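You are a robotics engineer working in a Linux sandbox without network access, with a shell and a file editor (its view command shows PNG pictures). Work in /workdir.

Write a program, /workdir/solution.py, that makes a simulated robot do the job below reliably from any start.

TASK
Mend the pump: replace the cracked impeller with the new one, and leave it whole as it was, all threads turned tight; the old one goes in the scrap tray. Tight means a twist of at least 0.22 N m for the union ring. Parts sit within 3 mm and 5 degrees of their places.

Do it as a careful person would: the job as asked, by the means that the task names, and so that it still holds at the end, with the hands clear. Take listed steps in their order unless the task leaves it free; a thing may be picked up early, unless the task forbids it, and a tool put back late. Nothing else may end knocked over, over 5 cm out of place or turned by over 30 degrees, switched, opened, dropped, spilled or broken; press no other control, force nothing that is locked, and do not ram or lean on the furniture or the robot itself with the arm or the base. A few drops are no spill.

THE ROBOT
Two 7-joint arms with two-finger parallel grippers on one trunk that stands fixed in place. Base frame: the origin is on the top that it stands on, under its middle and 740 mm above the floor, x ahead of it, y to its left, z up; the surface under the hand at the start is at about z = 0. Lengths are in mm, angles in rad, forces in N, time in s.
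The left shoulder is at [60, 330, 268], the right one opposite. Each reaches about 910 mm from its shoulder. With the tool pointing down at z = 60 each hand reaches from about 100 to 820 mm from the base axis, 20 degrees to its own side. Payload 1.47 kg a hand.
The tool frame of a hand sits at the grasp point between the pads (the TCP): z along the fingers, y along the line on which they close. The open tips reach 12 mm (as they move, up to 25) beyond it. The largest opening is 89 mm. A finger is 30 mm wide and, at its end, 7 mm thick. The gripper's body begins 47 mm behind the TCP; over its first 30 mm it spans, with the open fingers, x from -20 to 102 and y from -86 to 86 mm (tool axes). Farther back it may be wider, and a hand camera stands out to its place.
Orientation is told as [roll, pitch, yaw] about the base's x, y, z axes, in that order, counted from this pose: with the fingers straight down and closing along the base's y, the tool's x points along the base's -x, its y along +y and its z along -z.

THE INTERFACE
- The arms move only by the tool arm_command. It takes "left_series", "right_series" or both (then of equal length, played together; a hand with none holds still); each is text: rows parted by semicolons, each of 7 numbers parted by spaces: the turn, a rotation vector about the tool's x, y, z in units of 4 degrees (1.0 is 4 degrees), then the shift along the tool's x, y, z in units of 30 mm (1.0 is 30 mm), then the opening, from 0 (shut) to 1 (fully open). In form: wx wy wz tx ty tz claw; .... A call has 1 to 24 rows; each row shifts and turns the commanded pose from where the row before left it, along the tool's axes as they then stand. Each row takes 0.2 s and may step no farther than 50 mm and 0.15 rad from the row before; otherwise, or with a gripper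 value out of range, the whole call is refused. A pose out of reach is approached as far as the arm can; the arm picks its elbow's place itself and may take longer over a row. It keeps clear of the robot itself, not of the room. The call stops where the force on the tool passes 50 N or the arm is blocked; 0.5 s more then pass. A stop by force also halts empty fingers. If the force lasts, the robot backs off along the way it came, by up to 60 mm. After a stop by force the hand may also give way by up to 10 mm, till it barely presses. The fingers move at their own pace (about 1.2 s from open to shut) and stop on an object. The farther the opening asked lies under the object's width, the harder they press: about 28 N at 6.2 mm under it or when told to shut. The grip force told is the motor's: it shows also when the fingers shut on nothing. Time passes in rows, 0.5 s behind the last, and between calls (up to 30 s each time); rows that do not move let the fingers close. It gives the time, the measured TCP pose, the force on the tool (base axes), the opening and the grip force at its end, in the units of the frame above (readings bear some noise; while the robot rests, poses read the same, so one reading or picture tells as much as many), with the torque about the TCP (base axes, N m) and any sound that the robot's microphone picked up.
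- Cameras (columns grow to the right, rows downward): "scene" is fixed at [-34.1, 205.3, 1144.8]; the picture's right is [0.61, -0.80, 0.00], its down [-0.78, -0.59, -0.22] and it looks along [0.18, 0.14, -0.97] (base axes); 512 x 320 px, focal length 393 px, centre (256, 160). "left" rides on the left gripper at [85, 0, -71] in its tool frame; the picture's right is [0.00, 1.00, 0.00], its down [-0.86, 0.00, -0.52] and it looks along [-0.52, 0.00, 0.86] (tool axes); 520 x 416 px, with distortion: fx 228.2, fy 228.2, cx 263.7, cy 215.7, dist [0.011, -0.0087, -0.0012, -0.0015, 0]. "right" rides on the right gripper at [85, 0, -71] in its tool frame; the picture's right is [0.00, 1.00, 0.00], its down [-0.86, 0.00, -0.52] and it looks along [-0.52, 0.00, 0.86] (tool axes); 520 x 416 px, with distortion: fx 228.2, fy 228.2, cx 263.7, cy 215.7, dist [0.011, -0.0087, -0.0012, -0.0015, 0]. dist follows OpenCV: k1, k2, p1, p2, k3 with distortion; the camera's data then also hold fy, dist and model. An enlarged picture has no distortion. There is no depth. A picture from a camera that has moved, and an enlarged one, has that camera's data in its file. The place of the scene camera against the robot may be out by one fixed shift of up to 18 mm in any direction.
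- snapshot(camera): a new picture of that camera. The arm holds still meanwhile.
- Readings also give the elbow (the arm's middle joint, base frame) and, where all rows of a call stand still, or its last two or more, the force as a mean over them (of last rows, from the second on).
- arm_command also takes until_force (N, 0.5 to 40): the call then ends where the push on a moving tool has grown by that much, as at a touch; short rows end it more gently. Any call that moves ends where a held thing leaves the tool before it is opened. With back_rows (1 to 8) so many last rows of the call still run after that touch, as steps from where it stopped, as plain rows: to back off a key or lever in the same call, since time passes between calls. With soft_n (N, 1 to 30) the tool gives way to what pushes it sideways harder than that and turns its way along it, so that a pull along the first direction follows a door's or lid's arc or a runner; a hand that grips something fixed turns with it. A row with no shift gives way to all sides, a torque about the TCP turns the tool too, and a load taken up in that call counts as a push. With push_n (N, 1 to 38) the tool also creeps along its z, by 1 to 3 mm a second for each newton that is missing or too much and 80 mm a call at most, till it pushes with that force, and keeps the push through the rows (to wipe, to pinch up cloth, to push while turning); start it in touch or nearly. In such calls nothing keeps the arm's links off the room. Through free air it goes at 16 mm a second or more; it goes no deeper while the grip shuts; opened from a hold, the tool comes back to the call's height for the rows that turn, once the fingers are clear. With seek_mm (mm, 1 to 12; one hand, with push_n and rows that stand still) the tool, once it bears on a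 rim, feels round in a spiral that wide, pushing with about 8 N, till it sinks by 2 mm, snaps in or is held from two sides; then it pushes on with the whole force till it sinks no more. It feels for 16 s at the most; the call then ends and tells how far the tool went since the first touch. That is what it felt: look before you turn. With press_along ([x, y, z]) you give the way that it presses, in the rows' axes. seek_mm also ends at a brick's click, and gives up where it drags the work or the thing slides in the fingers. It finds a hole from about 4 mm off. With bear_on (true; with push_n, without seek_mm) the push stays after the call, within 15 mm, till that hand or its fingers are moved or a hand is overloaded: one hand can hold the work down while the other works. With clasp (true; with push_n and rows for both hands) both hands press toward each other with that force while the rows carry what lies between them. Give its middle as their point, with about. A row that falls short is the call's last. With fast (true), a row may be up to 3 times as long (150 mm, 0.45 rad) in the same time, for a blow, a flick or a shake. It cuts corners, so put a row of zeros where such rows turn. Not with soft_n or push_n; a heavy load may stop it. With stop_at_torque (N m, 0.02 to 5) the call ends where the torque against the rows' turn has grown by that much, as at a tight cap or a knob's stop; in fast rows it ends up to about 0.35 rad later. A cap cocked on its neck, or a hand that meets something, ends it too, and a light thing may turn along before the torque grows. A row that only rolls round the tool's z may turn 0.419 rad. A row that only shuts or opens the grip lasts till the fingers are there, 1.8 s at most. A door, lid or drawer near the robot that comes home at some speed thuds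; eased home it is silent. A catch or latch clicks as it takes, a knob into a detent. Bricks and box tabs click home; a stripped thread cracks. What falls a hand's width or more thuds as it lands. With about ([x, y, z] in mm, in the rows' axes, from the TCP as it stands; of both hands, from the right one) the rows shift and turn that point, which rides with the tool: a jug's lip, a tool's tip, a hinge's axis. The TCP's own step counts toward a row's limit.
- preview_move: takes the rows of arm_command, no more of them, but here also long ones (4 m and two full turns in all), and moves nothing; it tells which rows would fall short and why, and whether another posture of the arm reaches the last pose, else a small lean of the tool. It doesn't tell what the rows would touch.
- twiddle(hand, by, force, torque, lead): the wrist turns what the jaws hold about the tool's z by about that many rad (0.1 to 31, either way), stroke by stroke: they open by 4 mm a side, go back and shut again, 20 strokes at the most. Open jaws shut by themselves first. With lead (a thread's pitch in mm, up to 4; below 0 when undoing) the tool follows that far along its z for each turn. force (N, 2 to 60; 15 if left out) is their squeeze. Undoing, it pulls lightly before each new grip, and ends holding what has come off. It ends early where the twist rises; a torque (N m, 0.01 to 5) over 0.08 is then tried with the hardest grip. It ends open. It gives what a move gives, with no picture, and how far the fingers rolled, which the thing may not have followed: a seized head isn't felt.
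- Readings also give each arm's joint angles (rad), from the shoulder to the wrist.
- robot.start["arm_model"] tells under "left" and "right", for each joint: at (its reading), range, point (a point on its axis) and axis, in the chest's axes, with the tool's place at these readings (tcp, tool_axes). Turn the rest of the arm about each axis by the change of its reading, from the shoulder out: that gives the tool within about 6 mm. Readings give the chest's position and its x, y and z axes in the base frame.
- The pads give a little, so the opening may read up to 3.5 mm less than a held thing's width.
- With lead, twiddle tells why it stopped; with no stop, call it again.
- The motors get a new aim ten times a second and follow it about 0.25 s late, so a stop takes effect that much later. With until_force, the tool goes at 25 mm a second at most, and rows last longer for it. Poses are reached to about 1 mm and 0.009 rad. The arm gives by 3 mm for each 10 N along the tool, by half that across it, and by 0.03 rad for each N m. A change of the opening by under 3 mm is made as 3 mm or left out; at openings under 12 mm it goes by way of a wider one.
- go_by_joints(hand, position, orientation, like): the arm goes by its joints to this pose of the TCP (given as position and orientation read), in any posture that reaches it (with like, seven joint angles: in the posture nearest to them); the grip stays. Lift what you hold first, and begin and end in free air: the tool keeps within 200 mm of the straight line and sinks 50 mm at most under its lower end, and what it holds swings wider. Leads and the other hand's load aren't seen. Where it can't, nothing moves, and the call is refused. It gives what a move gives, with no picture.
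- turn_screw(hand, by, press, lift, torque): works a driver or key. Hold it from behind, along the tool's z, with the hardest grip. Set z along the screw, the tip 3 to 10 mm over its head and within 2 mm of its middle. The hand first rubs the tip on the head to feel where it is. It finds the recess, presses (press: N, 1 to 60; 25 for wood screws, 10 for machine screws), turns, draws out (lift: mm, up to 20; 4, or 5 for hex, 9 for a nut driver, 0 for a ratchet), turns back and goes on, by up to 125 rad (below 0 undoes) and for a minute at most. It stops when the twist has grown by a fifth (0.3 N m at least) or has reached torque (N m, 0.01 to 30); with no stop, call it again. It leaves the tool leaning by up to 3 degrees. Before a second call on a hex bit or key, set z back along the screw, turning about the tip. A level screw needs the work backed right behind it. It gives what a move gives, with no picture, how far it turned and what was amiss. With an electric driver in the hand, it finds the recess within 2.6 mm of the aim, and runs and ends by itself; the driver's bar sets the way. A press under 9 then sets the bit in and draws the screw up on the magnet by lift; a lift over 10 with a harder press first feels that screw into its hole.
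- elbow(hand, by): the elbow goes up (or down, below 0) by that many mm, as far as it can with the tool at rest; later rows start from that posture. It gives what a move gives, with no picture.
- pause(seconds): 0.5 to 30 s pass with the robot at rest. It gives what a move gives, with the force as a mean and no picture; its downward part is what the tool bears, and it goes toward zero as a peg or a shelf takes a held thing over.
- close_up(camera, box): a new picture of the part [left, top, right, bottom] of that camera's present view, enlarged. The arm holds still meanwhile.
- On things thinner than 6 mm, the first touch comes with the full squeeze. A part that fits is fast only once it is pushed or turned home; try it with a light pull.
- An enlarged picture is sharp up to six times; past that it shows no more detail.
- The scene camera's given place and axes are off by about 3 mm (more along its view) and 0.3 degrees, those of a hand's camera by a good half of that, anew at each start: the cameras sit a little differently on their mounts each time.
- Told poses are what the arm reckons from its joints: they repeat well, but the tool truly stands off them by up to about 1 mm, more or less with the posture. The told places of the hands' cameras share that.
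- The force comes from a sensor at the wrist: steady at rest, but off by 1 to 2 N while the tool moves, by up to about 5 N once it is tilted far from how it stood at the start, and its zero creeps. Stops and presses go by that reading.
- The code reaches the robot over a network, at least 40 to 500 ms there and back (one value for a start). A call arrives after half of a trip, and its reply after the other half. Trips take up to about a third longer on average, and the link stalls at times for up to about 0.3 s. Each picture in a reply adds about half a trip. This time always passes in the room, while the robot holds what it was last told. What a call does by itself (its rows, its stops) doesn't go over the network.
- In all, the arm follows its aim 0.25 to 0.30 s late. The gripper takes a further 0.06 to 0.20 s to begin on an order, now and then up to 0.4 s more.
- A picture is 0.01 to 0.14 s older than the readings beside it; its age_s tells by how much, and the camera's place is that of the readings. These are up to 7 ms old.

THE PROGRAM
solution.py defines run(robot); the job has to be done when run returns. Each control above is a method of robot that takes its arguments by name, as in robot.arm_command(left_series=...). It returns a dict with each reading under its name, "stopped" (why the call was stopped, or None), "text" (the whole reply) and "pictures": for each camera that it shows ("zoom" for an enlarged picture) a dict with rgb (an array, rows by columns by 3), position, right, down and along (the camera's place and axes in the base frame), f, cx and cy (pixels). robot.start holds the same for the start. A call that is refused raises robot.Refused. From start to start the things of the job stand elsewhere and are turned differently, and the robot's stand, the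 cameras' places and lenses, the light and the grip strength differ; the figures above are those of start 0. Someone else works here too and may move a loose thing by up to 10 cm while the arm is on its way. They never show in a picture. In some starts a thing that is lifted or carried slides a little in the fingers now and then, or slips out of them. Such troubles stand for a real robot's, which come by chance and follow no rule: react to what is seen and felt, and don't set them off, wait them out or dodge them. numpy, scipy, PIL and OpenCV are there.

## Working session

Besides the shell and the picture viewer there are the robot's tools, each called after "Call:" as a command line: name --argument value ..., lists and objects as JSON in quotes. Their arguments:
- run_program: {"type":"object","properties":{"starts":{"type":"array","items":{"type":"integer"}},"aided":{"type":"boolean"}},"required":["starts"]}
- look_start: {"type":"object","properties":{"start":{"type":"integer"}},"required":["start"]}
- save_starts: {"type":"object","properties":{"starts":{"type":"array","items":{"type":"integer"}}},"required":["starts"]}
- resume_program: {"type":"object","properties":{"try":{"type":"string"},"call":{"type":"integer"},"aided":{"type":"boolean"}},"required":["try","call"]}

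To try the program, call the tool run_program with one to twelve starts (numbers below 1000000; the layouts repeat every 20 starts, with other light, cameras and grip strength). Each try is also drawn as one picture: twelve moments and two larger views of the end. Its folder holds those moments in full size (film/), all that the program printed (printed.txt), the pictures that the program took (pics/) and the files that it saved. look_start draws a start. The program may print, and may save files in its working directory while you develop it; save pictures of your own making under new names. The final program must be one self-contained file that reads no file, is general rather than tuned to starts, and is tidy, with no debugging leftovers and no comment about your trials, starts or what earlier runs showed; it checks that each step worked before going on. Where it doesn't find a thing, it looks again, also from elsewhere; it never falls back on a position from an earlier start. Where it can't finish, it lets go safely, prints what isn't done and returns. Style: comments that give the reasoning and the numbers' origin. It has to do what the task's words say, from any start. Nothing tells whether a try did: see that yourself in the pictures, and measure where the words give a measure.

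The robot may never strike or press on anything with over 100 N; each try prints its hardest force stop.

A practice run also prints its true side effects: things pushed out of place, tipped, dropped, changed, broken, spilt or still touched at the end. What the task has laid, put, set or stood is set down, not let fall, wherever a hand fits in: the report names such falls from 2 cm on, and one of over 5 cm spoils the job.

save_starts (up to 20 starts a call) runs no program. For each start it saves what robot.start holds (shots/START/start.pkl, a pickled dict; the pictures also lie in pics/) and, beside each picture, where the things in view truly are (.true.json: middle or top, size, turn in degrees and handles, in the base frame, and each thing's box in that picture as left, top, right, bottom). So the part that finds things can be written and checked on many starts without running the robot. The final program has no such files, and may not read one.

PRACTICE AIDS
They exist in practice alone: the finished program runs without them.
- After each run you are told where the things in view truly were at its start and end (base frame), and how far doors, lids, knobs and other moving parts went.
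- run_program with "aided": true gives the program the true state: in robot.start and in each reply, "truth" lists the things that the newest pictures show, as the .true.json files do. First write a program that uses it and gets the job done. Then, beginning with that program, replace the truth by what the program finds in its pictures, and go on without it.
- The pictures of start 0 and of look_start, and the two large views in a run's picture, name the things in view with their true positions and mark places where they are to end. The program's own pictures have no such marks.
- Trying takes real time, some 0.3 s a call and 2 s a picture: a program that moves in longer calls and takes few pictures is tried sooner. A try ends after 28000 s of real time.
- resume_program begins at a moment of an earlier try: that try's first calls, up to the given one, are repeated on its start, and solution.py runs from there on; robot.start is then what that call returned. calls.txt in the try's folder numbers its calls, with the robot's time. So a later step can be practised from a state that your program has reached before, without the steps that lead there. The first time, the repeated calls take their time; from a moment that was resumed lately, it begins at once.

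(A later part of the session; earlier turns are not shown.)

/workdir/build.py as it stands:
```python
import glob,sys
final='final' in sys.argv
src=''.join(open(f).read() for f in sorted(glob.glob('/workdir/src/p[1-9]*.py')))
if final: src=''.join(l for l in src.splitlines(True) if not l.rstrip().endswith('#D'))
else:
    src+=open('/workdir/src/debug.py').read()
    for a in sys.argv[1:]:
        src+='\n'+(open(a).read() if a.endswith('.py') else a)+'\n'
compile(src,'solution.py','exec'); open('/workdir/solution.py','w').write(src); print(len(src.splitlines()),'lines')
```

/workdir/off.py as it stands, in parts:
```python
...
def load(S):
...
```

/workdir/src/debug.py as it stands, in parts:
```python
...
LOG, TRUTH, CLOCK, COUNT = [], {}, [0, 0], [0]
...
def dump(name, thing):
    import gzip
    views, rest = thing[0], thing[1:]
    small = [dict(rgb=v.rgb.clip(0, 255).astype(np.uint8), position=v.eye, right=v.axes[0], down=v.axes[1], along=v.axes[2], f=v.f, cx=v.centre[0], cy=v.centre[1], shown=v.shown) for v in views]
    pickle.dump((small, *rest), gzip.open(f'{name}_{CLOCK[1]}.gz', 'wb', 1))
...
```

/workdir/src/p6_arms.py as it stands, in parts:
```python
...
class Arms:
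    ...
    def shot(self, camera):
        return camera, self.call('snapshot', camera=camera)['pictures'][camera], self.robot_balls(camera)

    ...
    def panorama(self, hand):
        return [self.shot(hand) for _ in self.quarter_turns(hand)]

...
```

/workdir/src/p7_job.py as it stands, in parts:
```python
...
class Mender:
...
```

View /tmp/map.png

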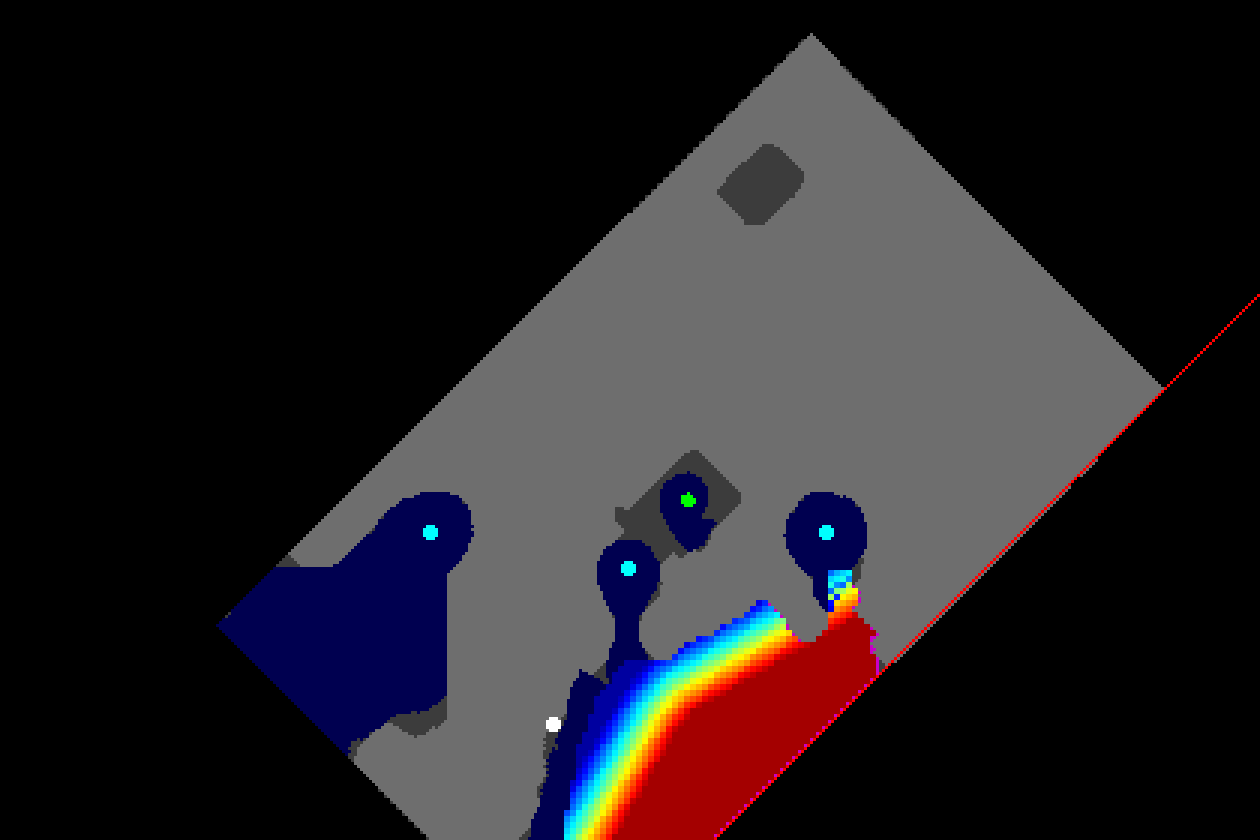

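View /tmp/m1.png

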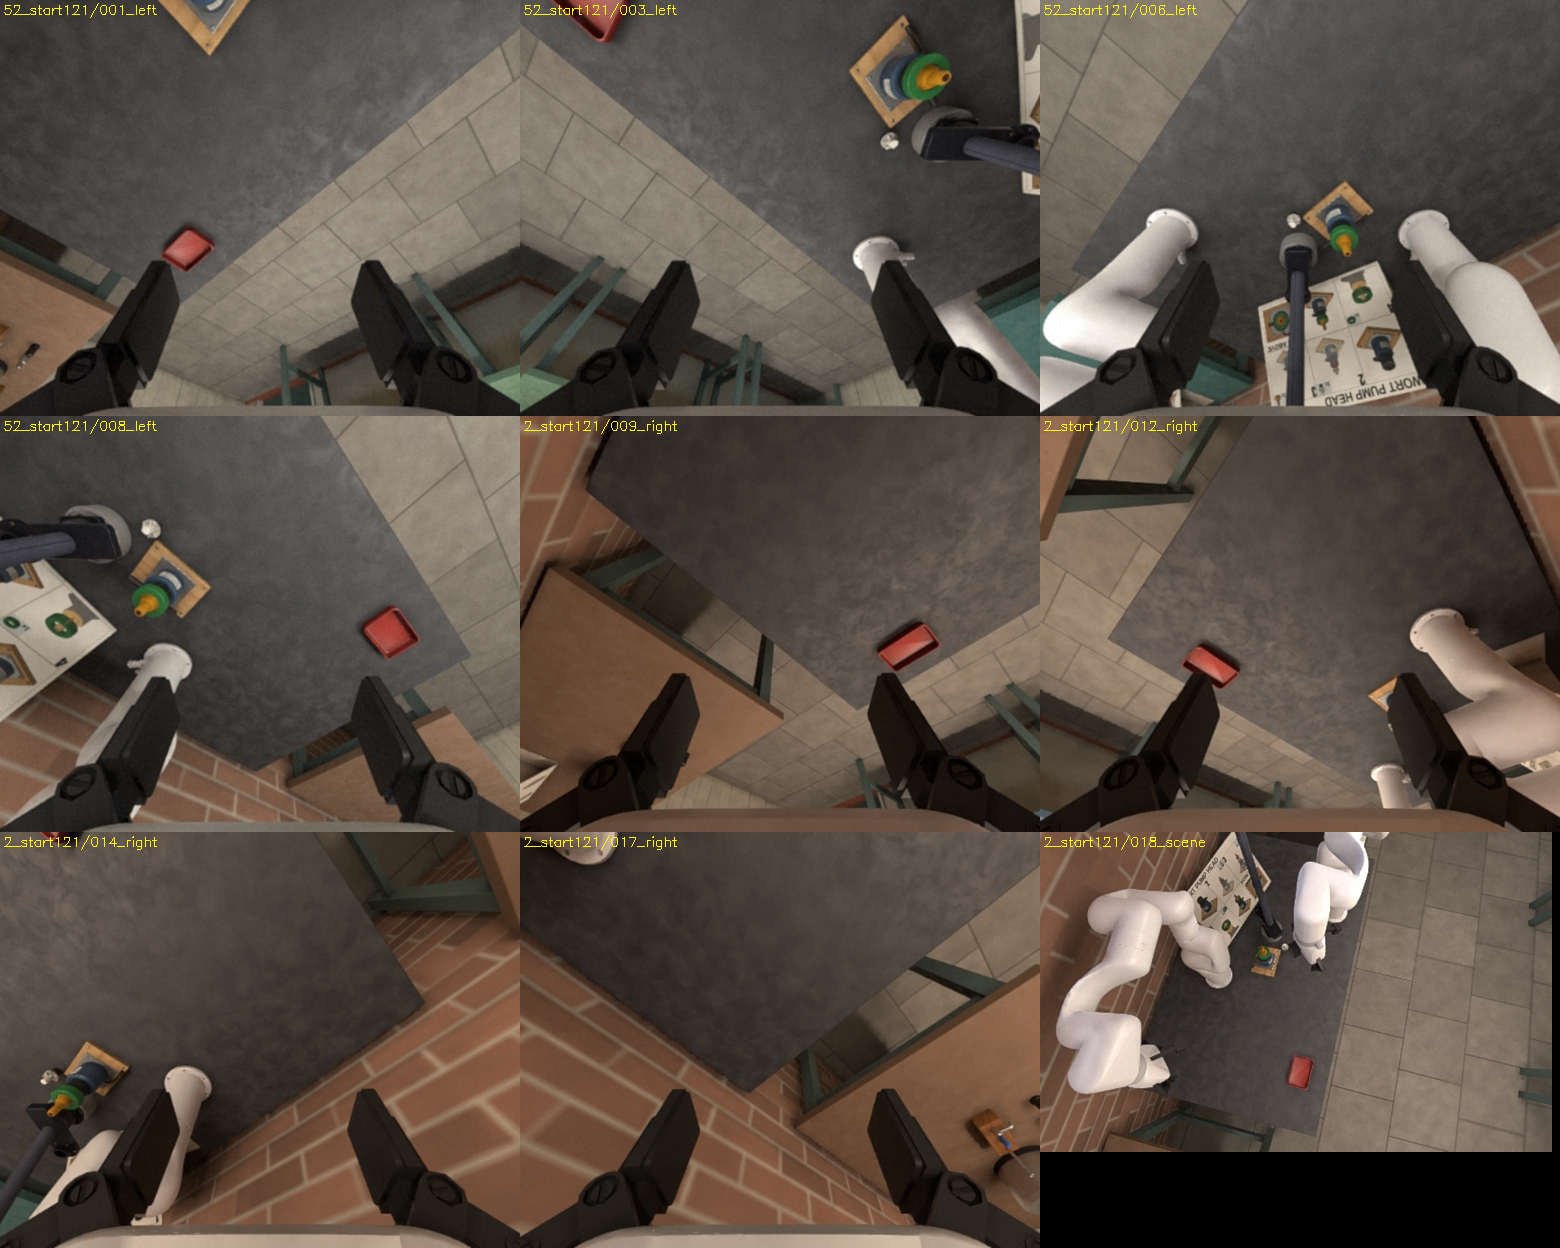

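```bash
cd /workdir && cat > src/x_survey.py <<'EOF'
def run(robot):
    import gzip
    m = Mender(robot); arms = m.arms
    for t in robot.start.get('truth', []): TRUTH[t['name']] = t
    shots = arms.panorama('left') + arms.panorama('right') + [arms.shot('scene')]
    pickle.dump(dict(shots=shots, truth=TRUTH, start=robot.start, state=dict(arms.state, pictures={})), gzip.open('survey.gz', 'wb', 1))
EOF
python build.py src/x_survey.py; python - <<'EOF'
import pickle
for s in range(20):
    d=pickle.load(open(f'/workdir/data/sv{s}.pkl','rb'))
    t=d['truth'].get('leaflet'); n=d['truth'].get('new impeller')
    print(s, t and {k:v for k,v in t.items() if k not in ('name','box')}, n and n['centre'])
EOF
```

```text
1726 lines
0 {'centre': [601.0, 59.0, 133.0], 'size': [420.0, 193.0, 265.0], 'yaw': -108.0, 'tilt': 0, 'foot_top_z': [0.0, 265.0]} [235.0, 33.0, 24.0]
1 None [105.0, 12.0, 24.0]
2 None [163.0, 258.0, 24.0]
3 None [394.0, -24.0, 24.0]
4 None [172.0, 267.0, 24.0]
5 {'centre': [558.0, -187.0, 133.0], 'size': [420.0, 193.0, 265.0], 'yaw': -90.0, 'tilt': 0, 'foot_top_z': [0.0, 265.0]} [363.0, -20.0, 24.0]
6 None [66.0, 67.0, 24.0]
7 {'centre': [535.0, -128.0, 133.0], 'size': [420.0, 193.0, 265.0], 'yaw': -105.0, 'tilt': 0, 'foot_top_z': [0.0, 265.0]} [140.0, -76.0, 24.0]
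8 None [138.0, 224.0, 24.0]
9 {'centre': [473.0, -163.0, 133.0], 'size': [420.0, 193.0, 265.0], 'yaw': -96.0, 'tilt': 0, 'foot_top_z': [0.0, 265.0]} [235.0, -154.0, 24.0]
10 {'centre': [627.0, -114.0, 133.0], 'size': [420.0, 193.0, 265.0], 'yaw': -93.0, 'tilt': 0, 'foot_top_z': [0.0, 265.0]} [441.0, 156.0, 24.0]
11 {'centre': [533.0, -106.0, 133.0], 'size': [420.0, 193.0, 265.0], 'yaw': -88.0, 'tilt': 0, 'foot_top_z': [0.0, 265.0]} [290.0, -103.0, 24.0]
12 None [313.0, 430.0, 24.0]
13 None [90.0, 119.0, 24.0]
14 {'centre': [502.0, -109.0, 133.0], 'size': [420.0, 193.0, 265.0], 'yaw': -90.0, 'tilt': 0, 'foot_top_z': [0.0, 265.0]} [222.0, 108.0, 24.0]
15 None [186.0, -143.0, 24.0]
16 None [228.0, -160.0, 24.0]
17 {'centre': [576.0, -76.0, 133.0], 'size': [420.0, 193.0, 265.0], 'yaw': -88.0, 'tilt': 0, 'foot_top_z': [0.0, 265.0]} [336.0, -45.0, 24.0]
18 {'centre': [574.0, -46.0, 133.0], 'size': [420.0, 193.0, 265.0], 'yaw': -84.0, 'tilt': 0, 'foot_top_z': [0.0, 265.0]} [404.0, -38.0, 24.0]
19 {'centre': [572.0, -10.0, 133.0], 'size': [420.0, 193.0, 265.0], 'yaw': -100.0, 'tilt': 0, 'foot_top_z': [0.0, 265.0]} [270.0, 135.0, 24.0]
```

Call:
run_program --starts '[121,200,201,202,203,204,205,206,207,208,209,210]' --aided true

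```text
start 121: the program ran to its end; ended at 22 s after 15 calls; force stops 0; side effects: none; picture: runs/053_start121/film.png
truly, at the start (base frame, mm): new impeller middle [105.0, 12.0, 24.0], turned 66.0 degrees; pump cover middle [113.0, -99.0, 133.0], turned 135.0 degrees; union ring middle [113.0, -99.0, 111.0], turned 135.0 degrees; scrap top [640.0, -222.0, 4.0], turned 134.0 degrees
truly, at the end (base frame, mm): new impeller middle [105.0, 12.0, 24.0], turned 66.0 degrees; pump cover middle [113.0, -99.0, 133.0], turned 135.0 degrees; union ring middle [113.0, -99.0, 111.0], turned 135.0 degrees; scrap top [640.0, -222.0, 4.0], turned 134.0 degrees

start 200: the program ran to its end; ended at 17 s after 15 calls; force stops 0; side effects: none; picture: runs/053_start200/film.png
truly, at the start (base frame, mm): new impeller middle [235.0, 33.0, 24.0], turned -63.0 degrees; pump cover middle [340.0, 150.0, 133.0], turned -90.0 degrees; union ring middle [340.0, 150.0, 111.0], turned -90.0 degrees; scrap top [55.0, 610.0, 4.0], turned -91.0 degrees; leaflet middle [601.0, 59.0, 133.0], turned -108.0 degrees
truly, at the end (base frame, mm): new impeller middle [235.0, 33.0, 24.0], turned -63.0 degrees; pump cover middle [340.0, 150.0, 133.0], turned -90.0 degrees; union ring middle [340.0, 150.0, 111.0], turned -90.0 degrees; scrap top [55.0, 610.0, 4.0], turned -91.0 degrees; leaflet middle [601.0, 59.0, 133.0], turned -108.0 degrees

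start 201: the program ran to its end; ended at 19 s after 15 calls; force stops 0; side effects: none; picture: runs/053_start201/film.png
truly, at the start (base frame, mm): new impeller middle [105.0, 12.0, 24.0], turned 66.0 degrees; pump cover middle [113.0, -99.0, 133.0], turned 135.0 degrees; union ring middle [113.0, -99.0, 111.0], turned 135.0 degrees; scrap top [640.0, -222.0, 4.0], turned 134.0 degrees
truly, at the end (base frame, mm): new impeller middle [105.0, 12.0, 24.0], turned 66.0 degrees; pump cover middle [113.0, -99.0, 133.0], turned 135.0 degrees; union ring middle [113.0, -99.0, 111.0], turned 135.0 degrees; scrap top [640.0, -222.0, 4.0], turned 134.0 degrees

start 202: the program ran to its end; ended at 16 s after 15 calls; force stops 0; side effects: none; picture: runs/053_start202/film.png
truly, at the start (base frame, mm): new impeller middle [163.0, 258.0, 24.0], turned -104.0 degrees; pump cover middle [110.0, 150.0, 133.0], turned 90.0 degrees; union ring middle [110.0, 150.0, 111.0], turned 90.0 degrees; scrap top [395.0, -310.0, 4.0], turned 89.0 degrees
truly, at the end (base frame, mm): new impeller middle [163.0, 258.0, 24.0], turned -104.0 degrees; pump cover middle [110.0, 150.0, 133.0], turned 90.0 degrees; union ring middle [110.0, 150.0, 111.0], turned 90.0 degrees; scrap top [395.0, -310.0, 4.0], turned 89.0 degrees

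start 203: the program ran to its end; ended at 24 s after 15 calls; force stops 0; side effects: none; picture: runs/053_start203/film.png
truly, at the start (base frame, mm): new impeller middle [394.0, -24.0, 24.0], turned 93.0 degrees; pump cover middle [340.0, 100.0, 133.0], turned -90.0 degrees; union ring middle [340.0, 100.0, 111.0], turned -90.0 degrees
truly, at the end (base frame, mm): new impeller middle [394.0, -24.0, 24.0], turned 93.0 degrees; pump cover middle [340.0, 100.0, 133.0], turned -90.0 degrees; union ring middle [340.0, 100.0, 111.0], turned -90.0 degrees; scrap top [55.0, 560.0, 4.0], turned -91.0 degrees

start 204: the program ran to its end; ended at 19 s after 15 calls; force stops 0; side effects: none; picture: runs/053_start204/film.png
truly, at the start (base frame, mm): new impeller middle [172.0, 267.0, 24.0], turned 60.0 degrees; pump cover middle [260.0, 300.0, 133.0], turned 90.0 degrees; union ring middle [260.0, 300.0, 111.0], turned 90.0 degrees; scrap top [545.0, -160.0, 4.0], turned 89.0 degrees; leaflet middle [60.0, 633.0, 133.0], turned 88.0 degrees; scrap tray middle [545.0, -160.0, 12.0], turned 89.0 degrees
truly, at the end (base frame, mm): new impeller middle [172.0, 267.0, 24.0], turned 60.0 degrees; pump cover middle [260.0, 300.0, 133.0], turned 90.0 degrees; union ring middle [260.0, 300.0, 111.0], turned 90.0 degrees; scrap top [545.0, -160.0, 4.0], turned 89.0 degrees; leaflet middle [60.0, 633.0, 133.0], turned 88.0 degrees; scrap tray middle [545.0, -160.0, 12.0], turned 89.0 degrees

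start 205: the program ran to its end; ended at 16 s after 15 calls; force stops 0; side effects: none; picture: runs/053_start205/film.png
truly, at the start (base frame, mm): new impeller middle [363.0, -20.0, 24.0], turned 130.0 degrees; pump cover middle [340.0, 100.0, 133.0], turned -90.0 degrees; union ring middle [340.0, 100.0, 111.0], turned -90.0 degrees; scrap top [55.0, 560.0, 4.0], turned -91.0 degrees; leaflet middle [558.0, -186.0, 133.0], turned -90.0 degrees
truly, at the end (base frame, mm): new impeller middle [363.0, -20.0, 24.0], turned 130.0 degrees; pump cover middle [340.0, 100.0, 133.0], turned -90.0 degrees; union ring middle [340.0, 100.0, 111.0], turned -90.0 degrees; scrap top [55.0, 560.0, 4.0], turned -91.0 degrees; leaflet middle [558.0, -186.0, 133.0], turned -90.0 degrees

start 206: the program ran to its end; ended at 17 s after 15 calls; force stops 0; side effects: none; picture: runs/053_start206/film.png
truly, at the start (base frame, mm): new impeller middle [66.0, 67.0, 24.0], turned -27.0 degrees; pump cover middle [113.0, -99.0, 133.0], turned 135.0 degrees; union ring middle [113.0, -99.0, 111.0], turned 135.0 degrees; scrap top [640.0, -222.0, 4.0], turned 134.0 degrees
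truly, at the end (base frame, mm): new impeller middle [66.0, 67.0, 24.0], turned -27.0 degrees; pump cover middle [113.0, -99.0, 133.0], turned 135.0 degrees; union ring middle [113.0, -99.0, 111.0], turned 135.0 degrees; scrap top [640.0, -222.0, 4.0], turned 134.0 degrees

start 207: the program ran to its end; ended at 21 s after 15 calls; force stops 0; side effects: none; picture: runs/053_start207/film.png
truly, at the start (base frame, mm): new impeller middle [140.0, -76.0, 24.0], turned -44.0 degrees; pump cover middle [290.0, 50.0, 133.0], turned -90.0 degrees; union ring middle [290.0, 50.0, 111.0], turned -90.0 degrees; scrap top [5.0, 510.0, 4.0], turned -91.0 degrees; leaflet middle [535.0, -128.0, 133.0], turned -105.0 degrees
truly, at the end (base frame, mm): new impeller middle [140.0, -76.0, 24.0], turned -44.0 degrees; pump cover middle [290.0, 50.0, 133.0], turned -90.0 degrees; union ring middle [290.0, 50.0, 111.0], turned -90.0 degrees; scrap top [5.0, 510.0, 4.0], turned -91.0 degrees; leaflet middle [535.0, -128.0, 133.0], turned -105.0 degrees

start 208: the program ran to its end; ended at 17 s after 15 calls; force stops 0; side effects: none; picture: runs/053_start208/film.png
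truly, at the start (base frame, mm): new impeller middle [138.0, 224.0, 24.0], turned -130.0 degrees; pump cover middle [10.0, 150.0, 133.0], turned 90.0 degrees; union ring middle [10.0, 150.0, 111.0], turned 90.0 degrees; scrap top [295.0, -310.0, 4.0], turned 89.0 degrees
truly, at the end (base frame, mm): new impeller middle [138.0, 224.0, 24.0], turned -130.0 degrees; pump cover middle [10.0, 150.0, 133.0], turned 90.0 degrees; union ring middle [10.0, 150.0, 111.0], turned 90.0 degrees; scrap top [295.0, -310.0, 4.0], turned 89.0 degrees

start 209: the program ran to its end; ended at 19 s after 15 calls; force stops 0; side effects: none; picture: runs/053_start209/film.png
truly, at the start (base frame, mm): new impeller middle [235.0, -154.0, 24.0], turned -92.0 degrees; pump cover middle [290.0, 50.0, 133.0], turned -90.0 degrees; union ring middle [290.0, 50.0, 111.0], turned -90.0 degrees; leaflet middle [473.0, -163.0, 133.0], turned -96.0 degrees
truly, at the end (base frame, mm): new impeller middle [235.0, -154.0, 24.0], turned -92.0 degrees; pump cover middle [290.0, 50.0, 133.0], turned -90.0 degrees; union ring middle [290.0, 50.0, 111.0], turned -90.0 degrees; leaflet middle [473.0, -163.0, 133.0], turned -96.0 degrees

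start 210: the program ran to its end; ended at 17 s after 15 calls; force stops 0; side effects: none; picture: runs/053_start210/film.png
truly, at the start (base frame, mm): new impeller middle [441.0, 156.0, 24.0], turned 7.0 degrees; pump cover middle [340.0, 100.0, 133.0], turned -90.0 degrees; union ring middle [340.0, 100.0, 111.0], turned -90.0 degrees; scrap top [55.0, 560.0, 4.0], turned -91.0 degrees; leaflet middle [627.0, -114.0, 133.0], turned -93.0 degrees
truly, at the end (base frame, mm): new impeller middle [441.0, 156.0, 24.0], turned 7.0 degrees; pump cover middle [340.0, 100.0, 133.0], turned -90.0 degrees; union ring middle [340.0, 100.0, 111.0], turned -90.0 degrees; scrap top [55.0, 560.0, 4.0], turned -91.0 degrees; leaflet middle [627.0, -114.0, 133.0], turned -93.0 degrees
```

Call:
run_program --starts '[211,212,213,214,215,216,217,218,219,220,221,222]' --aided true

```text
start 211: the program ran to its end; ended at 21 s after 15 calls; force stops 0; side effects: none; picture: runs/054_start211/film.png
truly, at the start (base frame, mm): new impeller middle [290.0, -103.0, 24.0], turned -141.0 degrees; pump cover middle [290.0, 150.0, 133.0], turned -90.0 degrees; union ring middle [290.0, 150.0, 111.0], turned -90.0 degrees; scrap top [5.0, 610.0, 4.0], turned -91.0 degrees; leaflet middle [533.0, -106.0, 133.0], turned -88.0 degrees
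truly, at the end (base frame, mm): new impeller middle [290.0, -103.0, 24.0], turned -141.0 degrees; pump cover middle [290.0, 150.0, 133.0], turned -90.0 degrees; union ring middle [290.0, 150.0, 111.0], turned -90.0 degrees; scrap top [5.0, 610.0, 4.0], turned -91.0 degrees; leaflet middle [533.0, -106.0, 133.0], turned -88.0 degrees

start 212: the program ran to its end; ended at 16 s after 15 calls; force stops 0; side effects: none; picture: runs/054_start212/film.png
truly, at the start (base frame, mm): new impeller middle [313.0, 430.0, 24.0], turned -3.0 degrees; pump cover middle [160.0, 200.0, 133.0], turned 90.0 degrees; union ring middle [160.0, 200.0, 111.0], turned 90.0 degrees; scrap top [445.0, -260.0, 4.0], turned 89.0 degrees; scrap tray middle [445.0, -260.0, 12.0], turned 89.0 degrees
truly, at the end (base frame, mm): new impeller middle [313.0, 430.0, 24.0], turned -3.0 degrees; pump cover middle [160.0, 200.0, 133.0], turned 90.0 degrees; union ring middle [160.0, 200.0, 111.0], turned 90.0 degrees; scrap top [445.0, -260.0, 4.0], turned 89.0 degrees; scrap tray middle [445.0, -260.0, 12.0], turned 89.0 degrees

start 213: the program ran to its end; ended at 20 s after 15 calls; force stops 0; side effects: none; picture: runs/054_start213/film.png
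truly, at the start (base frame, mm): new impeller middle [90.0, 119.0, 24.0], turned -81.0 degrees; pump cover middle [113.0, -99.0, 133.0], turned 135.0 degrees; union ring middle [113.0, -99.0, 111.0], turned 135.0 degrees; scrap top [640.0, -222.0, 4.0], turned 134.0 degrees
truly, at the end (base frame, mm): new impeller middle [90.0, 119.0, 24.0], turned -81.0 degrees; pump cover middle [113.0, -99.0, 133.0], turned 135.0 degrees; union ring middle [113.0, -99.0, 111.0], turned 135.0 degrees; scrap top [640.0, -222.0, 4.0], turned 134.0 degrees

start 214: the program ran to its end; ended at 18 s after 15 calls; force stops 0; side effects: none; picture: runs/054_start214/film.png
truly, at the start (base frame, mm): new impeller middle [222.0, 108.0, 24.0], turned -2.0 degrees; pump cover middle [290.0, 50.0, 133.0], turned -90.0 degrees; union ring middle [290.0, 50.0, 111.0], turned -90.0 degrees; scrap top [5.0, 510.0, 4.0], turned -91.0 degrees; leaflet middle [502.0, -109.0, 133.0], turned -90.0 degrees
truly, at the end (base frame, mm): new impeller middle [222.0, 108.0, 24.0], turned -2.0 degrees; pump cover middle [290.0, 50.0, 133.0], turned -90.0 degrees; union ring middle [290.0, 50.0, 111.0], turned -90.0 degrees; scrap top [5.0, 510.0, 4.0], turned -91.0 degrees; leaflet middle [502.0, -109.0, 133.0], turned -90.0 degrees

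start 215: the program ran to its end; ended at 25 s after 15 calls; force stops 0; side effects: none; picture: runs/054_start215/film.png
truly, at the start (base frame, mm): new impeller middle [186.0, -143.0, 24.0], turned -148.0 degrees; pump cover middle [113.0, -170.0, 133.0], turned 135.0 degrees; union ring middle [113.0, -170.0, 111.0], turned 135.0 degrees; scrap top [640.0, -293.0, 4.0], turned 134.0 degrees
truly, at the end (base frame, mm): new impeller middle [186.0, -143.0, 24.0], turned -148.0 degrees; pump cover middle [113.0, -170.0, 133.0], turned 135.0 degrees; union ring middle [113.0, -170.0, 111.0], turned 135.0 degrees; scrap top [640.0, -293.0, 4.0], turned 134.0 degrees

start 216: the program ran to its end; ended at 18 s after 15 calls; force stops 0; side effects: none; picture: runs/054_start216/film.png
truly, at the start (base frame, mm): new impeller middle [228.0, -160.0, 24.0], turned 52.0 degrees; pump cover middle [340.0, 100.0, 133.0], turned -90.0 degrees; union ring middle [340.0, 100.0, 111.0], turned -90.0 degrees; scrap top [55.0, 560.0, 4.0], turned -91.0 degrees
truly, at the end (base frame, mm): new impeller middle [228.0, -160.0, 24.0], turned 52.0 degrees; pump cover middle [340.0, 100.0, 133.0], turned -90.0 degrees; union ring middle [340.0, 100.0, 111.0], turned -90.0 degrees; scrap top [55.0, 560.0, 4.0], turned -91.0 degrees

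start 217: the program ran to its end; ended at 17 s after 15 calls; force stops 0; side effects: none; picture: runs/054_start217/film.png
truly, at the start (base frame, mm): new impeller middle [336.0, -45.0, 24.0], turned 46.0 degrees; pump cover middle [340.0, 50.0, 133.0], turned -90.0 degrees; union ring middle [340.0, 50.0, 111.0], turned -90.0 degrees; scrap top [55.0, 510.0, 4.0], turned -91.0 degrees; leaflet middle [576.0, -76.0, 133.0], turned -88.0 degrees
truly, at the end (base frame, mm): new impeller middle [336.0, -45.0, 24.0], turned 46.0 degrees; pump cover middle [340.0, 50.0, 133.0], turned -90.0 degrees; union ring middle [340.0, 50.0, 111.0], turned -90.0 degrees; scrap top [55.0, 510.0, 4.0], turned -91.0 degrees; leaflet middle [576.0, -76.0, 133.0], turned -88.0 degrees

start 218: the program ran to its end; ended at 20 s after 15 calls; force stops 0; side effects: none; picture: runs/054_start218/film.png
truly, at the start (base frame, mm): new impeller middle [404.0, -38.0, 24.0], turned -24.0 degrees; pump cover middle [340.0, 50.0, 133.0], turned -90.0 degrees; union ring middle [340.0, 50.0, 111.0], turned -90.0 degrees; leaflet middle [574.0, -46.0, 133.0], turned -84.0 degrees
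truly, at the end (base frame, mm): new impeller middle [404.0, -38.0, 24.0], turned -24.0 degrees; pump cover middle [340.0, 50.0, 133.0], turned -90.0 degrees; union ring middle [340.0, 50.0, 111.0], turned -90.0 degrees; leaflet middle [574.0, -46.0, 133.0], turned -84.0 degrees

start 219: the program ran to its end; ended at 17 s after 15 calls; force stops 0; side effects: none; picture: runs/054_start219/film.png
truly, at the start (base frame, mm): new impeller middle [270.0, 135.0, 24.0], turned -173.0 degrees; pump cover middle [340.0, 100.0, 133.0], turned -90.0 degrees; union ring middle [340.0, 100.0, 111.0], turned -90.0 degrees; scrap top [55.0, 560.0, 4.0], turned -91.0 degrees; leaflet middle [572.0, -10.0, 133.0], turned -100.0 degrees
truly, at the end (base frame, mm): new impeller middle [270.0, 135.0, 24.0], turned -173.0 degrees; pump cover middle [340.0, 100.0, 133.0], turned -90.0 degrees; union ring middle [340.0, 100.0, 111.0], turned -90.0 degrees; scrap top [55.0, 560.0, 4.0], turned -91.0 degrees; leaflet middle [572.0, -10.0, 133.0], turned -100.0 degrees

start 220: the program ran to its end; ended at 17 s after 15 calls; force stops 0; side effects: none; picture: runs/054_start220/film.png
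truly, at the start (base frame, mm): new impeller middle [235.0, 33.0, 24.0], turned -63.0 degrees; pump cover middle [340.0, 150.0, 133.0], turned -90.0 degrees; union ring middle [340.0, 150.0, 111.0], turned -90.0 degrees; scrap top [55.0, 610.0, 4.0], turned -91.0 degrees; leaflet middle [601.0, 59.0, 133.0], turned -108.0 degrees
truly, at the end (base frame, mm): new impeller middle [235.0, 33.0, 24.0], turned -63.0 degrees; pump cover middle [340.0, 150.0, 133.0], turned -90.0 degrees; union ring middle [340.0, 150.0, 111.0], turned -90.0 degrees; scrap top [55.0, 610.0, 4.0], turned -91.0 degrees; leaflet middle [601.0, 59.0, 133.0], turned -108.0 degrees

start 221: the program ran to its end; ended at 16 s after 15 calls; force stops 0; side effects: none; picture: runs/054_start221/film.png
truly, at the start (base frame, mm): pump cover middle [113.0, -99.0, 133.0], turned 135.0 degrees; union ring middle [113.0, -99.0, 111.0], turned 135.0 degrees; scrap top [640.0, -222.0, 4.0], turned 134.0 degrees
truly, at the end (base frame, mm): new impeller middle [105.0, 12.0, 24.0], turned 66.0 degrees; pump cover middle [113.0, -99.0, 133.0], turned 135.0 degrees; union ring middle [113.0, -99.0, 111.0], turned 135.0 degrees; scrap top [640.0, -222.0, 4.0], turned 134.0 degrees

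start 222: the program ran to its end; ended at 21 s after 15 calls; force stops 0; side effects: none; picture: runs/054_start222/film.png
truly, at the start (base frame, mm): new impeller middle [163.0, 258.0, 24.0], turned -104.0 degrees; pump cover middle [110.0, 150.0, 133.0], turned 90.0 degrees; union ring middle [110.0, 150.0, 111.0], turned 90.0 degrees; scrap top [395.0, -310.0, 4.0], turned 89.0 degrees
truly, at the end (base frame, mm): new impeller middle [163.0, 258.0, 24.0], turned -104.0 degrees; pump cover middle [110.0, 150.0, 133.0], turned 90.0 degrees; union ring middle [110.0, 150.0, 111.0], turned 90.0 degrees; scrap top [395.0, -310.0, 4.0], turned 89.0 degrees
```

Call:
run_program --starts '[223,224,225,226,227,228,229,230,231,232,233,234]' --aided true

```text
start 223: the program ran to its end; ended at 18 s after 15 calls; force stops 0; side effects: none; picture: runs/055_start223/film.png
truly, at the start (base frame, mm): new impeller middle [394.0, -24.0, 24.0], turned 93.0 degrees; pump cover middle [340.0, 100.0, 133.0], turned -90.0 degrees; union ring middle [340.0, 100.0, 111.0], turned -90.0 degrees; scrap top [55.0, 560.0, 4.0], turned -91.0 degrees; leaflet middle [630.0, -79.0, 133.0], turned -86.0 degrees
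truly, at the end (base frame, mm): new impeller middle [394.0, -24.0, 24.0], turned 93.0 degrees; pump cover middle [340.0, 100.0, 133.0], turned -90.0 degrees; union ring middle [340.0, 100.0, 111.0], turned -90.0 degrees; leaflet middle [630.0, -79.0, 133.0], turned -86.0 degrees

start 224: the program ran to its end; ended at 19 s after 15 calls; force stops 0; side effects: none; picture: runs/055_start224/film.png
truly, at the start (base frame, mm): new impeller middle [172.0, 267.0, 24.0], turned 60.0 degrees; pump cover middle [260.0, 300.0, 133.0], turned 90.0 degrees; union ring middle [260.0, 300.0, 111.0], turned 90.0 degrees; scrap top [545.0, -160.0, 4.0], turned 89.0 degrees
truly, at the end (base frame, mm): new impeller middle [172.0, 267.0, 24.0], turned 60.0 degrees; pump cover middle [260.0, 300.0, 133.0], turned 90.0 degrees; union ring middle [260.0, 300.0, 111.0], turned 90.0 degrees; scrap top [545.0, -160.0, 4.0], turned 89.0 degrees

start 225: the program ran to its end; ended at 23 s after 15 calls; force stops 0; side effects: none; picture: runs/055_start225/film.png
truly, at the start (base frame, mm): new impeller middle [363.0, -20.0, 24.0], turned 130.0 degrees; pump cover middle [340.0, 100.0, 133.0], turned -90.0 degrees; union ring middle [340.0, 100.0, 111.0], turned -90.0 degrees; scrap top [55.0, 560.0, 4.0], turned -91.0 degrees; leaflet middle [558.0, -187.0, 133.0], turned -90.0 degrees
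truly, at the end (base frame, mm): new impeller middle [363.0, -20.0, 24.0], turned 130.0 degrees; pump cover middle [340.0, 100.0, 133.0], turned -90.0 degrees; union ring middle [340.0, 100.0, 111.0], turned -90.0 degrees; scrap top [55.0, 560.0, 4.0], turned -91.0 degrees; leaflet middle [558.0, -187.0, 133.0], turned -90.0 degrees

start 226: the program ran to its end; ended at 20 s after 15 calls; force stops 0; side effects: none; picture: runs/055_start226/film.png
truly, at the start (base frame, mm): new impeller middle [66.0, 67.0, 24.0], turned -27.0 degrees; pump cover middle [113.0, -99.0, 133.0], turned 135.0 degrees; union ring middle [113.0, -99.0, 111.0], turned 135.0 degrees; scrap top [640.0, -222.0, 4.0], turned 134.0 degrees; scrap tray middle [640.0, -222.0, 12.0], turned 134.0 degrees
truly, at the end (base frame, mm): new impeller middle [66.0, 67.0, 24.0], turned -27.0 degrees; pump cover middle [113.0, -99.0, 133.0], turned 135.0 degrees; union ring middle [113.0, -99.0, 111.0], turned 135.0 degrees; scrap top [640.0, -222.0, 4.0], turned 134.0 degrees; scrap tray middle [640.0, -222.0, 12.0], turned 134.0 degrees

start 227: the program ran to its end; ended at 19 s after 15 calls; force stops 0; side effects: none; picture: runs/055_start227/film.png
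truly, at the start (base frame, mm): new impeller middle [140.0, -76.0, 24.0], turned -44.0 degrees; pump cover middle [290.0, 50.0, 133.0], turned -90.0 degrees; union ring middle [290.0, 50.0, 111.0], turned -90.0 degrees; scrap top [5.0, 510.0, 4.0], turned -91.0 degrees; leaflet middle [535.0, -128.0, 133.0], turned -105.0 degrees
truly, at the end (base frame, mm): new impeller middle [140.0, -76.0, 24.0], turned -44.0 degrees; pump cover middle [290.0, 50.0, 133.0], turned -90.0 degrees; union ring middle [290.0, 50.0, 111.0], turned -90.0 degrees; scrap top [5.0, 510.0, 4.0], turned -91.0 degrees; leaflet middle [535.0, -128.0, 133.0], turned -105.0 degrees

start 228: the program ran to its end; ended at 23 s after 15 calls; force stops 0; side effects: none; picture: runs/055_start228/film.png
truly, at the start (base frame, mm): new impeller middle [138.0, 224.0, 24.0], turned -130.0 degrees; pump cover middle [10.0, 150.0, 133.0], turned 90.0 degrees; union ring middle [10.0, 150.0, 111.0], turned 90.0 degrees; scrap top [295.0, -310.0, 4.0], turned 89.0 degrees
truly, at the end (base frame, mm): new impeller middle [138.0, 224.0, 24.0], turned -130.0 degrees; pump cover middle [10.0, 150.0, 133.0], turned 90.0 degrees; union ring middle [10.0, 150.0, 111.0], turned 90.0 degrees; scrap top [295.0, -310.0, 4.0], turned 89.0 degrees

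start 229: the program ran to its end; ended at 19 s after 15 calls; force stops 0; side effects: none; picture: runs/055_start229/film.png
truly, at the start (base frame, mm): new impeller middle [235.0, -154.0, 24.0], turned -92.0 degrees; pump cover middle [290.0, 50.0, 133.0], turned -90.0 degrees; union ring middle [290.0, 50.0, 111.0], turned -90.0 degrees; leaflet middle [473.0, -163.0, 133.0], turned -96.0 degrees
truly, at the end (base frame, mm): new impeller middle [235.0, -154.0, 24.0], turned -92.0 degrees; pump cover middle [290.0, 50.0, 133.0], turned -90.0 degrees; union ring middle [290.0, 50.0, 111.0], turned -90.0 degrees; leaflet middle [473.0, -163.0, 133.0], turned -96.0 degrees

start 230: the program ran to its end; ended at 21 s after 15 calls; force stops 0; side effects: none; picture: runs/055_start230/film.png
truly, at the start (base frame, mm): new impeller middle [442.0, 156.0, 24.0], turned 7.0 degrees; pump cover middle [340.0, 100.0, 133.0], turned -90.0 degrees; union ring middle [340.0, 100.0, 111.0], turned -90.0 degrees
truly, at the end (base frame, mm): new impeller middle [442.0, 156.0, 24.0], turned 7.0 degrees; pump cover middle [340.0, 100.0, 133.0], turned -90.0 degrees; union ring middle [340.0, 100.0, 111.0], turned -90.0 degrees

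start 231: the program ran to its end; ended at 16 s after 15 calls; force stops 0; side effects: none; picture: runs/055_start231/film.png
truly, at the start (base frame, mm): new impeller middle [290.0, -103.0, 24.0], turned -141.0 degrees; pump cover middle [290.0, 150.0, 133.0], turned -90.0 degrees; union ring middle [290.0, 150.0, 111.0], turned -90.0 degrees; scrap top [5.0, 610.0, 4.0], turned -91.0 degrees; leaflet middle [533.0, -106.0, 133.0], turned -88.0 degrees
truly, at the end (base frame, mm): new impeller middle [290.0, -103.0, 24.0], turned -141.0 degrees; pump cover middle [290.0, 150.0, 133.0], turned -90.0 degrees; union ring middle [290.0, 150.0, 111.0], turned -90.0 degrees; scrap top [5.0, 610.0, 4.0], turned -91.0 degrees; leaflet middle [533.0, -106.0, 133.0], turned -88.0 degrees

start 232: the program ran to its end; ended at 17 s after 15 calls; force stops 0; side effects: none; picture: runs/055_start232/film.png
truly, at the start (base frame, mm): new impeller middle [313.0, 430.0, 24.0], turned -3.0 degrees; pump cover middle [160.0, 200.0, 133.0], turned 90.0 degrees; union ring middle [160.0, 200.0, 111.0], turned 90.0 degrees; scrap top [445.0, -260.0, 4.0], turned 89.0 degrees
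truly, at the end (base frame, mm): new impeller middle [313.0, 430.0, 24.0], turned -3.0 degrees; pump cover middle [160.0, 200.0, 133.0], turned 90.0 degrees; union ring middle [160.0, 200.0, 111.0], turned 90.0 degrees; scrap top [445.0, -260.0, 4.0], turned 89.0 degrees

start 233: the program ran to its end; ended at 19 s after 15 calls; force stops 0; side effects: none; picture: runs/055_start233/film.png
truly, at the start (base frame, mm): new impeller middle [90.0, 119.0, 24.0], turned -81.0 degrees; pump cover middle [113.0, -99.0, 133.0], turned 135.0 degrees; union ring middle [113.0, -99.0, 111.0], turned 135.0 degrees; scrap top [640.0, -222.0, 4.0], turned 134.0 degrees; scrap tray middle [640.0, -222.0, 12.0], turned 134.0 degrees
truly, at the end (base frame, mm): new impeller middle [90.0, 119.0, 24.0], turned -81.0 degrees; pump cover middle [113.0, -99.0, 133.0], turned 135.0 degrees; union ring middle [113.0, -99.0, 111.0], turned 135.0 degrees; scrap top [640.0, -222.0, 4.0], turned 134.0 degrees; scrap tray middle [640.0, -222.0, 12.0], turned 134.0 degrees

start 234: the program ran to its end; ended at 17 s after 15 calls; force stops 0; side effects: none; picture: runs/055_start234/film.png
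truly, at the start (base frame, mm): new impeller middle [222.0, 108.0, 24.0], turned -2.0 degrees; pump cover middle [290.0, 50.0, 133.0], turned -90.0 degrees; union ring middle [290.0, 50.0, 111.0], turned -90.0 degrees; scrap top [5.0, 510.0, 4.0], turned -91.0 degrees; leaflet middle [502.0, -109.0, 133.0], turned -90.0 degrees
truly, at the end (base frame, mm): new impeller middle [222.0, 108.0, 24.0], turned -2.0 degrees; pump cover middle [290.0, 50.0, 133.0], turned -90.0 degrees; union ring middle [290.0, 50.0, 111.0], turned -90.0 degrees; scrap top [5.0, 510.0, 4.0], turned -91.0 degrees; leaflet middle [502.0, -109.0, 133.0], turned -90.0 degrees
```

Call:
run_program --starts '[235,236,237,238,239,241,242,246,248,252,253,255]' --aided true

```text
start 235: the program ran to its end; ended at 17 s after 15 calls; force stops 0; side effects: none; picture: runs/056_start235/film.png
truly, at the start (base frame, mm): new impeller middle [186.0, -143.0, 24.0], turned -148.0 degrees; pump cover middle [113.0, -170.0, 133.0], turned 135.0 degrees; union ring middle [113.0, -170.0, 111.0], turned 135.0 degrees; scrap top [640.0, -293.0, 4.0], turned 134.0 degrees
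truly, at the end (base frame, mm): new impeller middle [186.0, -143.0, 24.0], turned -148.0 degrees; pump cover middle [113.0, -170.0, 133.0], turned 135.0 degrees; union ring middle [113.0, -170.0, 111.0], turned 135.0 degrees; scrap top [640.0, -293.0, 4.0], turned 134.0 degrees

start 236: the program ran to its end; ended at 19 s after 15 calls; force stops 0; side effects: none; picture: runs/056_start236/film.png
truly, at the start (base frame, mm): new impeller middle [228.0, -160.0, 24.0], turned 52.0 degrees; pump cover middle [340.0, 100.0, 133.0], turned -90.0 degrees; union ring middle [340.0, 100.0, 111.0], turned -90.0 degrees; scrap top [55.0, 560.0, 4.0], turned -91.0 degrees
truly, at the end (base frame, mm): new impeller middle [228.0, -160.0, 24.0], turned 52.0 degrees; pump cover middle [340.0, 100.0, 133.0], turned -90.0 degrees; union ring middle [340.0, 100.0, 111.0], turned -90.0 degrees; scrap top [55.0, 560.0, 4.0], turned -91.0 degrees

start 237: the program ran to its end; ended at 21 s after 15 calls; force stops 0; side effects: none; picture: runs/056_start237/film.png
truly, at the start (base frame, mm): new impeller middle [336.0, -45.0, 24.0], turned 46.0 degrees; pump cover middle [340.0, 50.0, 133.0], turned -90.0 degrees; union ring middle [340.0, 50.0, 111.0], turned -90.0 degrees; scrap top [55.0, 510.0, 4.0], turned -91.0 degrees; leaflet middle [576.0, -76.0, 133.0], turned -88.0 degrees
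truly, at the end (base frame, mm): new impeller middle [336.0, -45.0, 24.0], turned 46.0 degrees; pump cover middle [340.0, 50.0, 133.0], turned -90.0 degrees; union ring middle [340.0, 50.0, 111.0], turned -90.0 degrees; scrap top [55.0, 510.0, 4.0], turned -91.0 degrees; leaflet middle [576.0, -76.0, 133.0], turned -88.0 degrees

start 238: the program ran to its end; ended at 18 s after 15 calls; force stops 0; side effects: none; picture: runs/056_start238/film.png
truly, at the start (base frame, mm): new impeller middle [404.0, -38.0, 24.0], turned -24.0 degrees; pump cover middle [340.0, 50.0, 133.0], turned -90.0 degrees; union ring middle [340.0, 50.0, 111.0], turned -90.0 degrees; leaflet middle [574.0, -46.0, 133.0], turned -84.0 degrees
truly, at the end (base frame, mm): new impeller middle [404.0, -38.0, 24.0], turned -24.0 degrees; pump cover middle [340.0, 50.0, 133.0], turned -90.0 degrees; union ring middle [340.0, 50.0, 111.0], turned -90.0 degrees; leaflet middle [574.0, -46.0, 133.0], turned -84.0 degrees

start 239: the program ran to its end; ended at 20 s after 15 calls; force stops 0; side effects: none; picture: runs/056_start239/film.png
truly, at the start (base frame, mm): new impeller middle [270.0, 135.0, 24.0], turned -173.0 degrees; pump cover middle [340.0, 100.0, 133.0], turned -90.0 degrees; union ring middle [340.0, 100.0, 111.0], turned -90.0 degrees; scrap top [55.0, 560.0, 4.0], turned -91.0 degrees; leaflet middle [572.0, -10.0, 133.0], turned -100.0 degrees
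truly, at the end (base frame, mm): new impeller middle [270.0, 135.0, 24.0], turned -173.0 degrees; pump cover middle [340.0, 100.0, 133.0], turned -90.0 degrees; union ring middle [340.0, 100.0, 111.0], turned -90.0 degrees; scrap top [55.0, 560.0, 4.0], turned -91.0 degrees; leaflet middle [572.0, -10.0, 133.0], turned -100.0 degrees

start 241: the program ran to its end; ended at 18 s after 15 calls; force stops 0; side effects: none; picture: runs/056_start241/film.png
truly, at the start (base frame, mm): new impeller middle [105.0, 12.0, 24.0], turned 66.0 degrees; pump cover middle [113.0, -99.0, 133.0], turned 135.0 degrees; union ring middle [113.0, -99.0, 111.0], turned 135.0 degrees; scrap top [640.0, -222.0, 4.0], turned 134.0 degrees; scrap tray middle [640.0, -222.0, 12.0], turned 134.0 degrees
truly, at the end (base frame, mm): new impeller middle [105.0, 12.0, 24.0], turned 66.0 degrees; pump cover middle [113.0, -99.0, 133.0], turned 135.0 degrees; union ring middle [113.0, -99.0, 111.0], turned 135.0 degrees; scrap top [640.0, -222.0, 4.0], turned 134.0 degrees; scrap tray middle [640.0, -222.0, 12.0], turned 134.0 degrees

start 242: the program ran to its end; ended at 17 s after 15 calls; force stops 0; side effects: none; picture: runs/056_start242/film.png
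truly, at the start (base frame, mm): new impeller middle [163.0, 258.0, 24.0], turned -104.0 degrees; pump cover middle [110.0, 150.0, 133.0], turned 90.0 degrees; union ring middle [110.0, 150.0, 111.0], turned 90.0 degrees; scrap top [395.0, -310.0, 4.0], turned 89.0 degrees
truly, at the end (base frame, mm): new impeller middle [163.0, 258.0, 24.0], turned -104.0 degrees; pump cover middle [110.0, 150.0, 133.0], turned 90.0 degrees; union ring middle [110.0, 150.0, 111.0], turned 90.0 degrees; scrap top [395.0, -310.0, 4.0], turned 89.0 degrees

start 246: the program ran to its end; ended at 18 s after 15 calls; force stops 0; side effects: none; picture: runs/056_start246/film.png
truly, at the start (base frame, mm): new impeller middle [66.0, 67.0, 24.0], turned -27.0 degrees; pump cover middle [113.0, -99.0, 133.0], turned 135.0 degrees; union ring middle [113.0, -99.0, 111.0], turned 135.0 degrees; scrap top [640.0, -222.0, 4.0], turned 134.0 degrees
truly, at the end (base frame, mm): new impeller middle [66.0, 67.0, 24.0], turned -27.0 degrees; pump cover middle [113.0, -99.0, 133.0], turned 135.0 degrees; union ring middle [113.0, -99.0, 111.0], turned 135.0 degrees; scrap top [640.0, -222.0, 4.0], turned 134.0 degrees

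start 248: the program ran to its end; ended at 22 s after 15 calls; force stops 0; side effects: none; picture: runs/056_start248/film.png
truly, at the start (base frame, mm): new impeller middle [138.0, 224.0, 24.0], turned -130.0 degrees; pump cover middle [10.0, 150.0, 133.0], turned 90.0 degrees; union ring middle [10.0, 150.0, 111.0], turned 90.0 degrees; scrap top [295.0, -310.0, 4.0], turned 89.0 degrees
truly, at the end (base frame, mm): new impeller middle [138.0, 224.0, 24.0], turned -130.0 degrees; pump cover middle [10.0, 150.0, 133.0], turned 90.0 degrees; union ring middle [10.0, 150.0, 111.0], turned 90.0 degrees; scrap top [295.0, -310.0, 4.0], turned 89.0 degrees

start 252: the program ran to its end; ended at 20 s after 15 calls; force stops 0; side effects: none; picture: runs/056_start252/film.png
truly, at the start (base frame, mm): new impeller middle [313.0, 430.0, 24.0], turned -3.0 degrees; pump cover middle [160.0, 200.0, 133.0], turned 90.0 degrees; union ring middle [160.0, 200.0, 111.0], turned 90.0 degrees; scrap top [445.0, -260.0, 4.0], turned 89.0 degrees
truly, at the end (base frame, mm): new impeller middle [313.0, 430.0, 24.0], turned -3.0 degrees; pump cover middle [160.0, 200.0, 133.0], turned 90.0 degrees; union ring middle [160.0, 200.0, 111.0], turned 90.0 degrees

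start 253: the program ran to its end; ended at 18 s after 15 calls; force stops 0; side effects: none; picture: runs/056_start253/film.png
truly, at the start (base frame, mm): new impeller middle [90.0, 119.0, 24.0], turned -81.0 degrees; pump cover middle [113.0, -99.0, 133.0], turned 135.0 degrees; union ring middle [113.0, -99.0, 111.0], turned 135.0 degrees; scrap top [640.0, -222.0, 4.0], turned 134.0 degrees; scrap tray middle [640.0, -222.0, 12.0], turned 134.0 degrees
truly, at the end (base frame, mm): new impeller middle [90.0, 119.0, 24.0], turned -81.0 degrees; pump cover middle [113.0, -99.0, 133.0], turned 135.0 degrees; union ring middle [113.0, -99.0, 111.0], turned 135.0 degrees; scrap top [640.0, -222.0, 4.0], turned 134.0 degrees; scrap tray middle [640.0, -222.0, 12.0], turned 134.0 degrees

start 255: the program ran to its end; ended at 18 s after 15 calls; force stops 0; side effects: none; picture: runs/056_start255/film.png
truly, at the start (base frame, mm): new impeller middle [186.0, -143.0, 24.0], turned -148.0 degrees; pump cover middle [113.0, -170.0, 133.0], turned 135.0 degrees; union ring middle [113.0, -170.0, 111.0], turned 135.0 degrees; scrap top [640.0, -293.0, 4.0], turned 134.0 degrees
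truly, at the end (base frame, mm): new impeller middle [186.0, -143.0, 24.0], turned -148.0 degrees; pump cover middle [113.0, -170.0, 133.0], turned 135.0 degrees; union ring middle [113.0, -170.0, 111.0], turned 135.0 degrees; scrap top [640.0, -293.0, 4.0], turned 134.0 degrees
```

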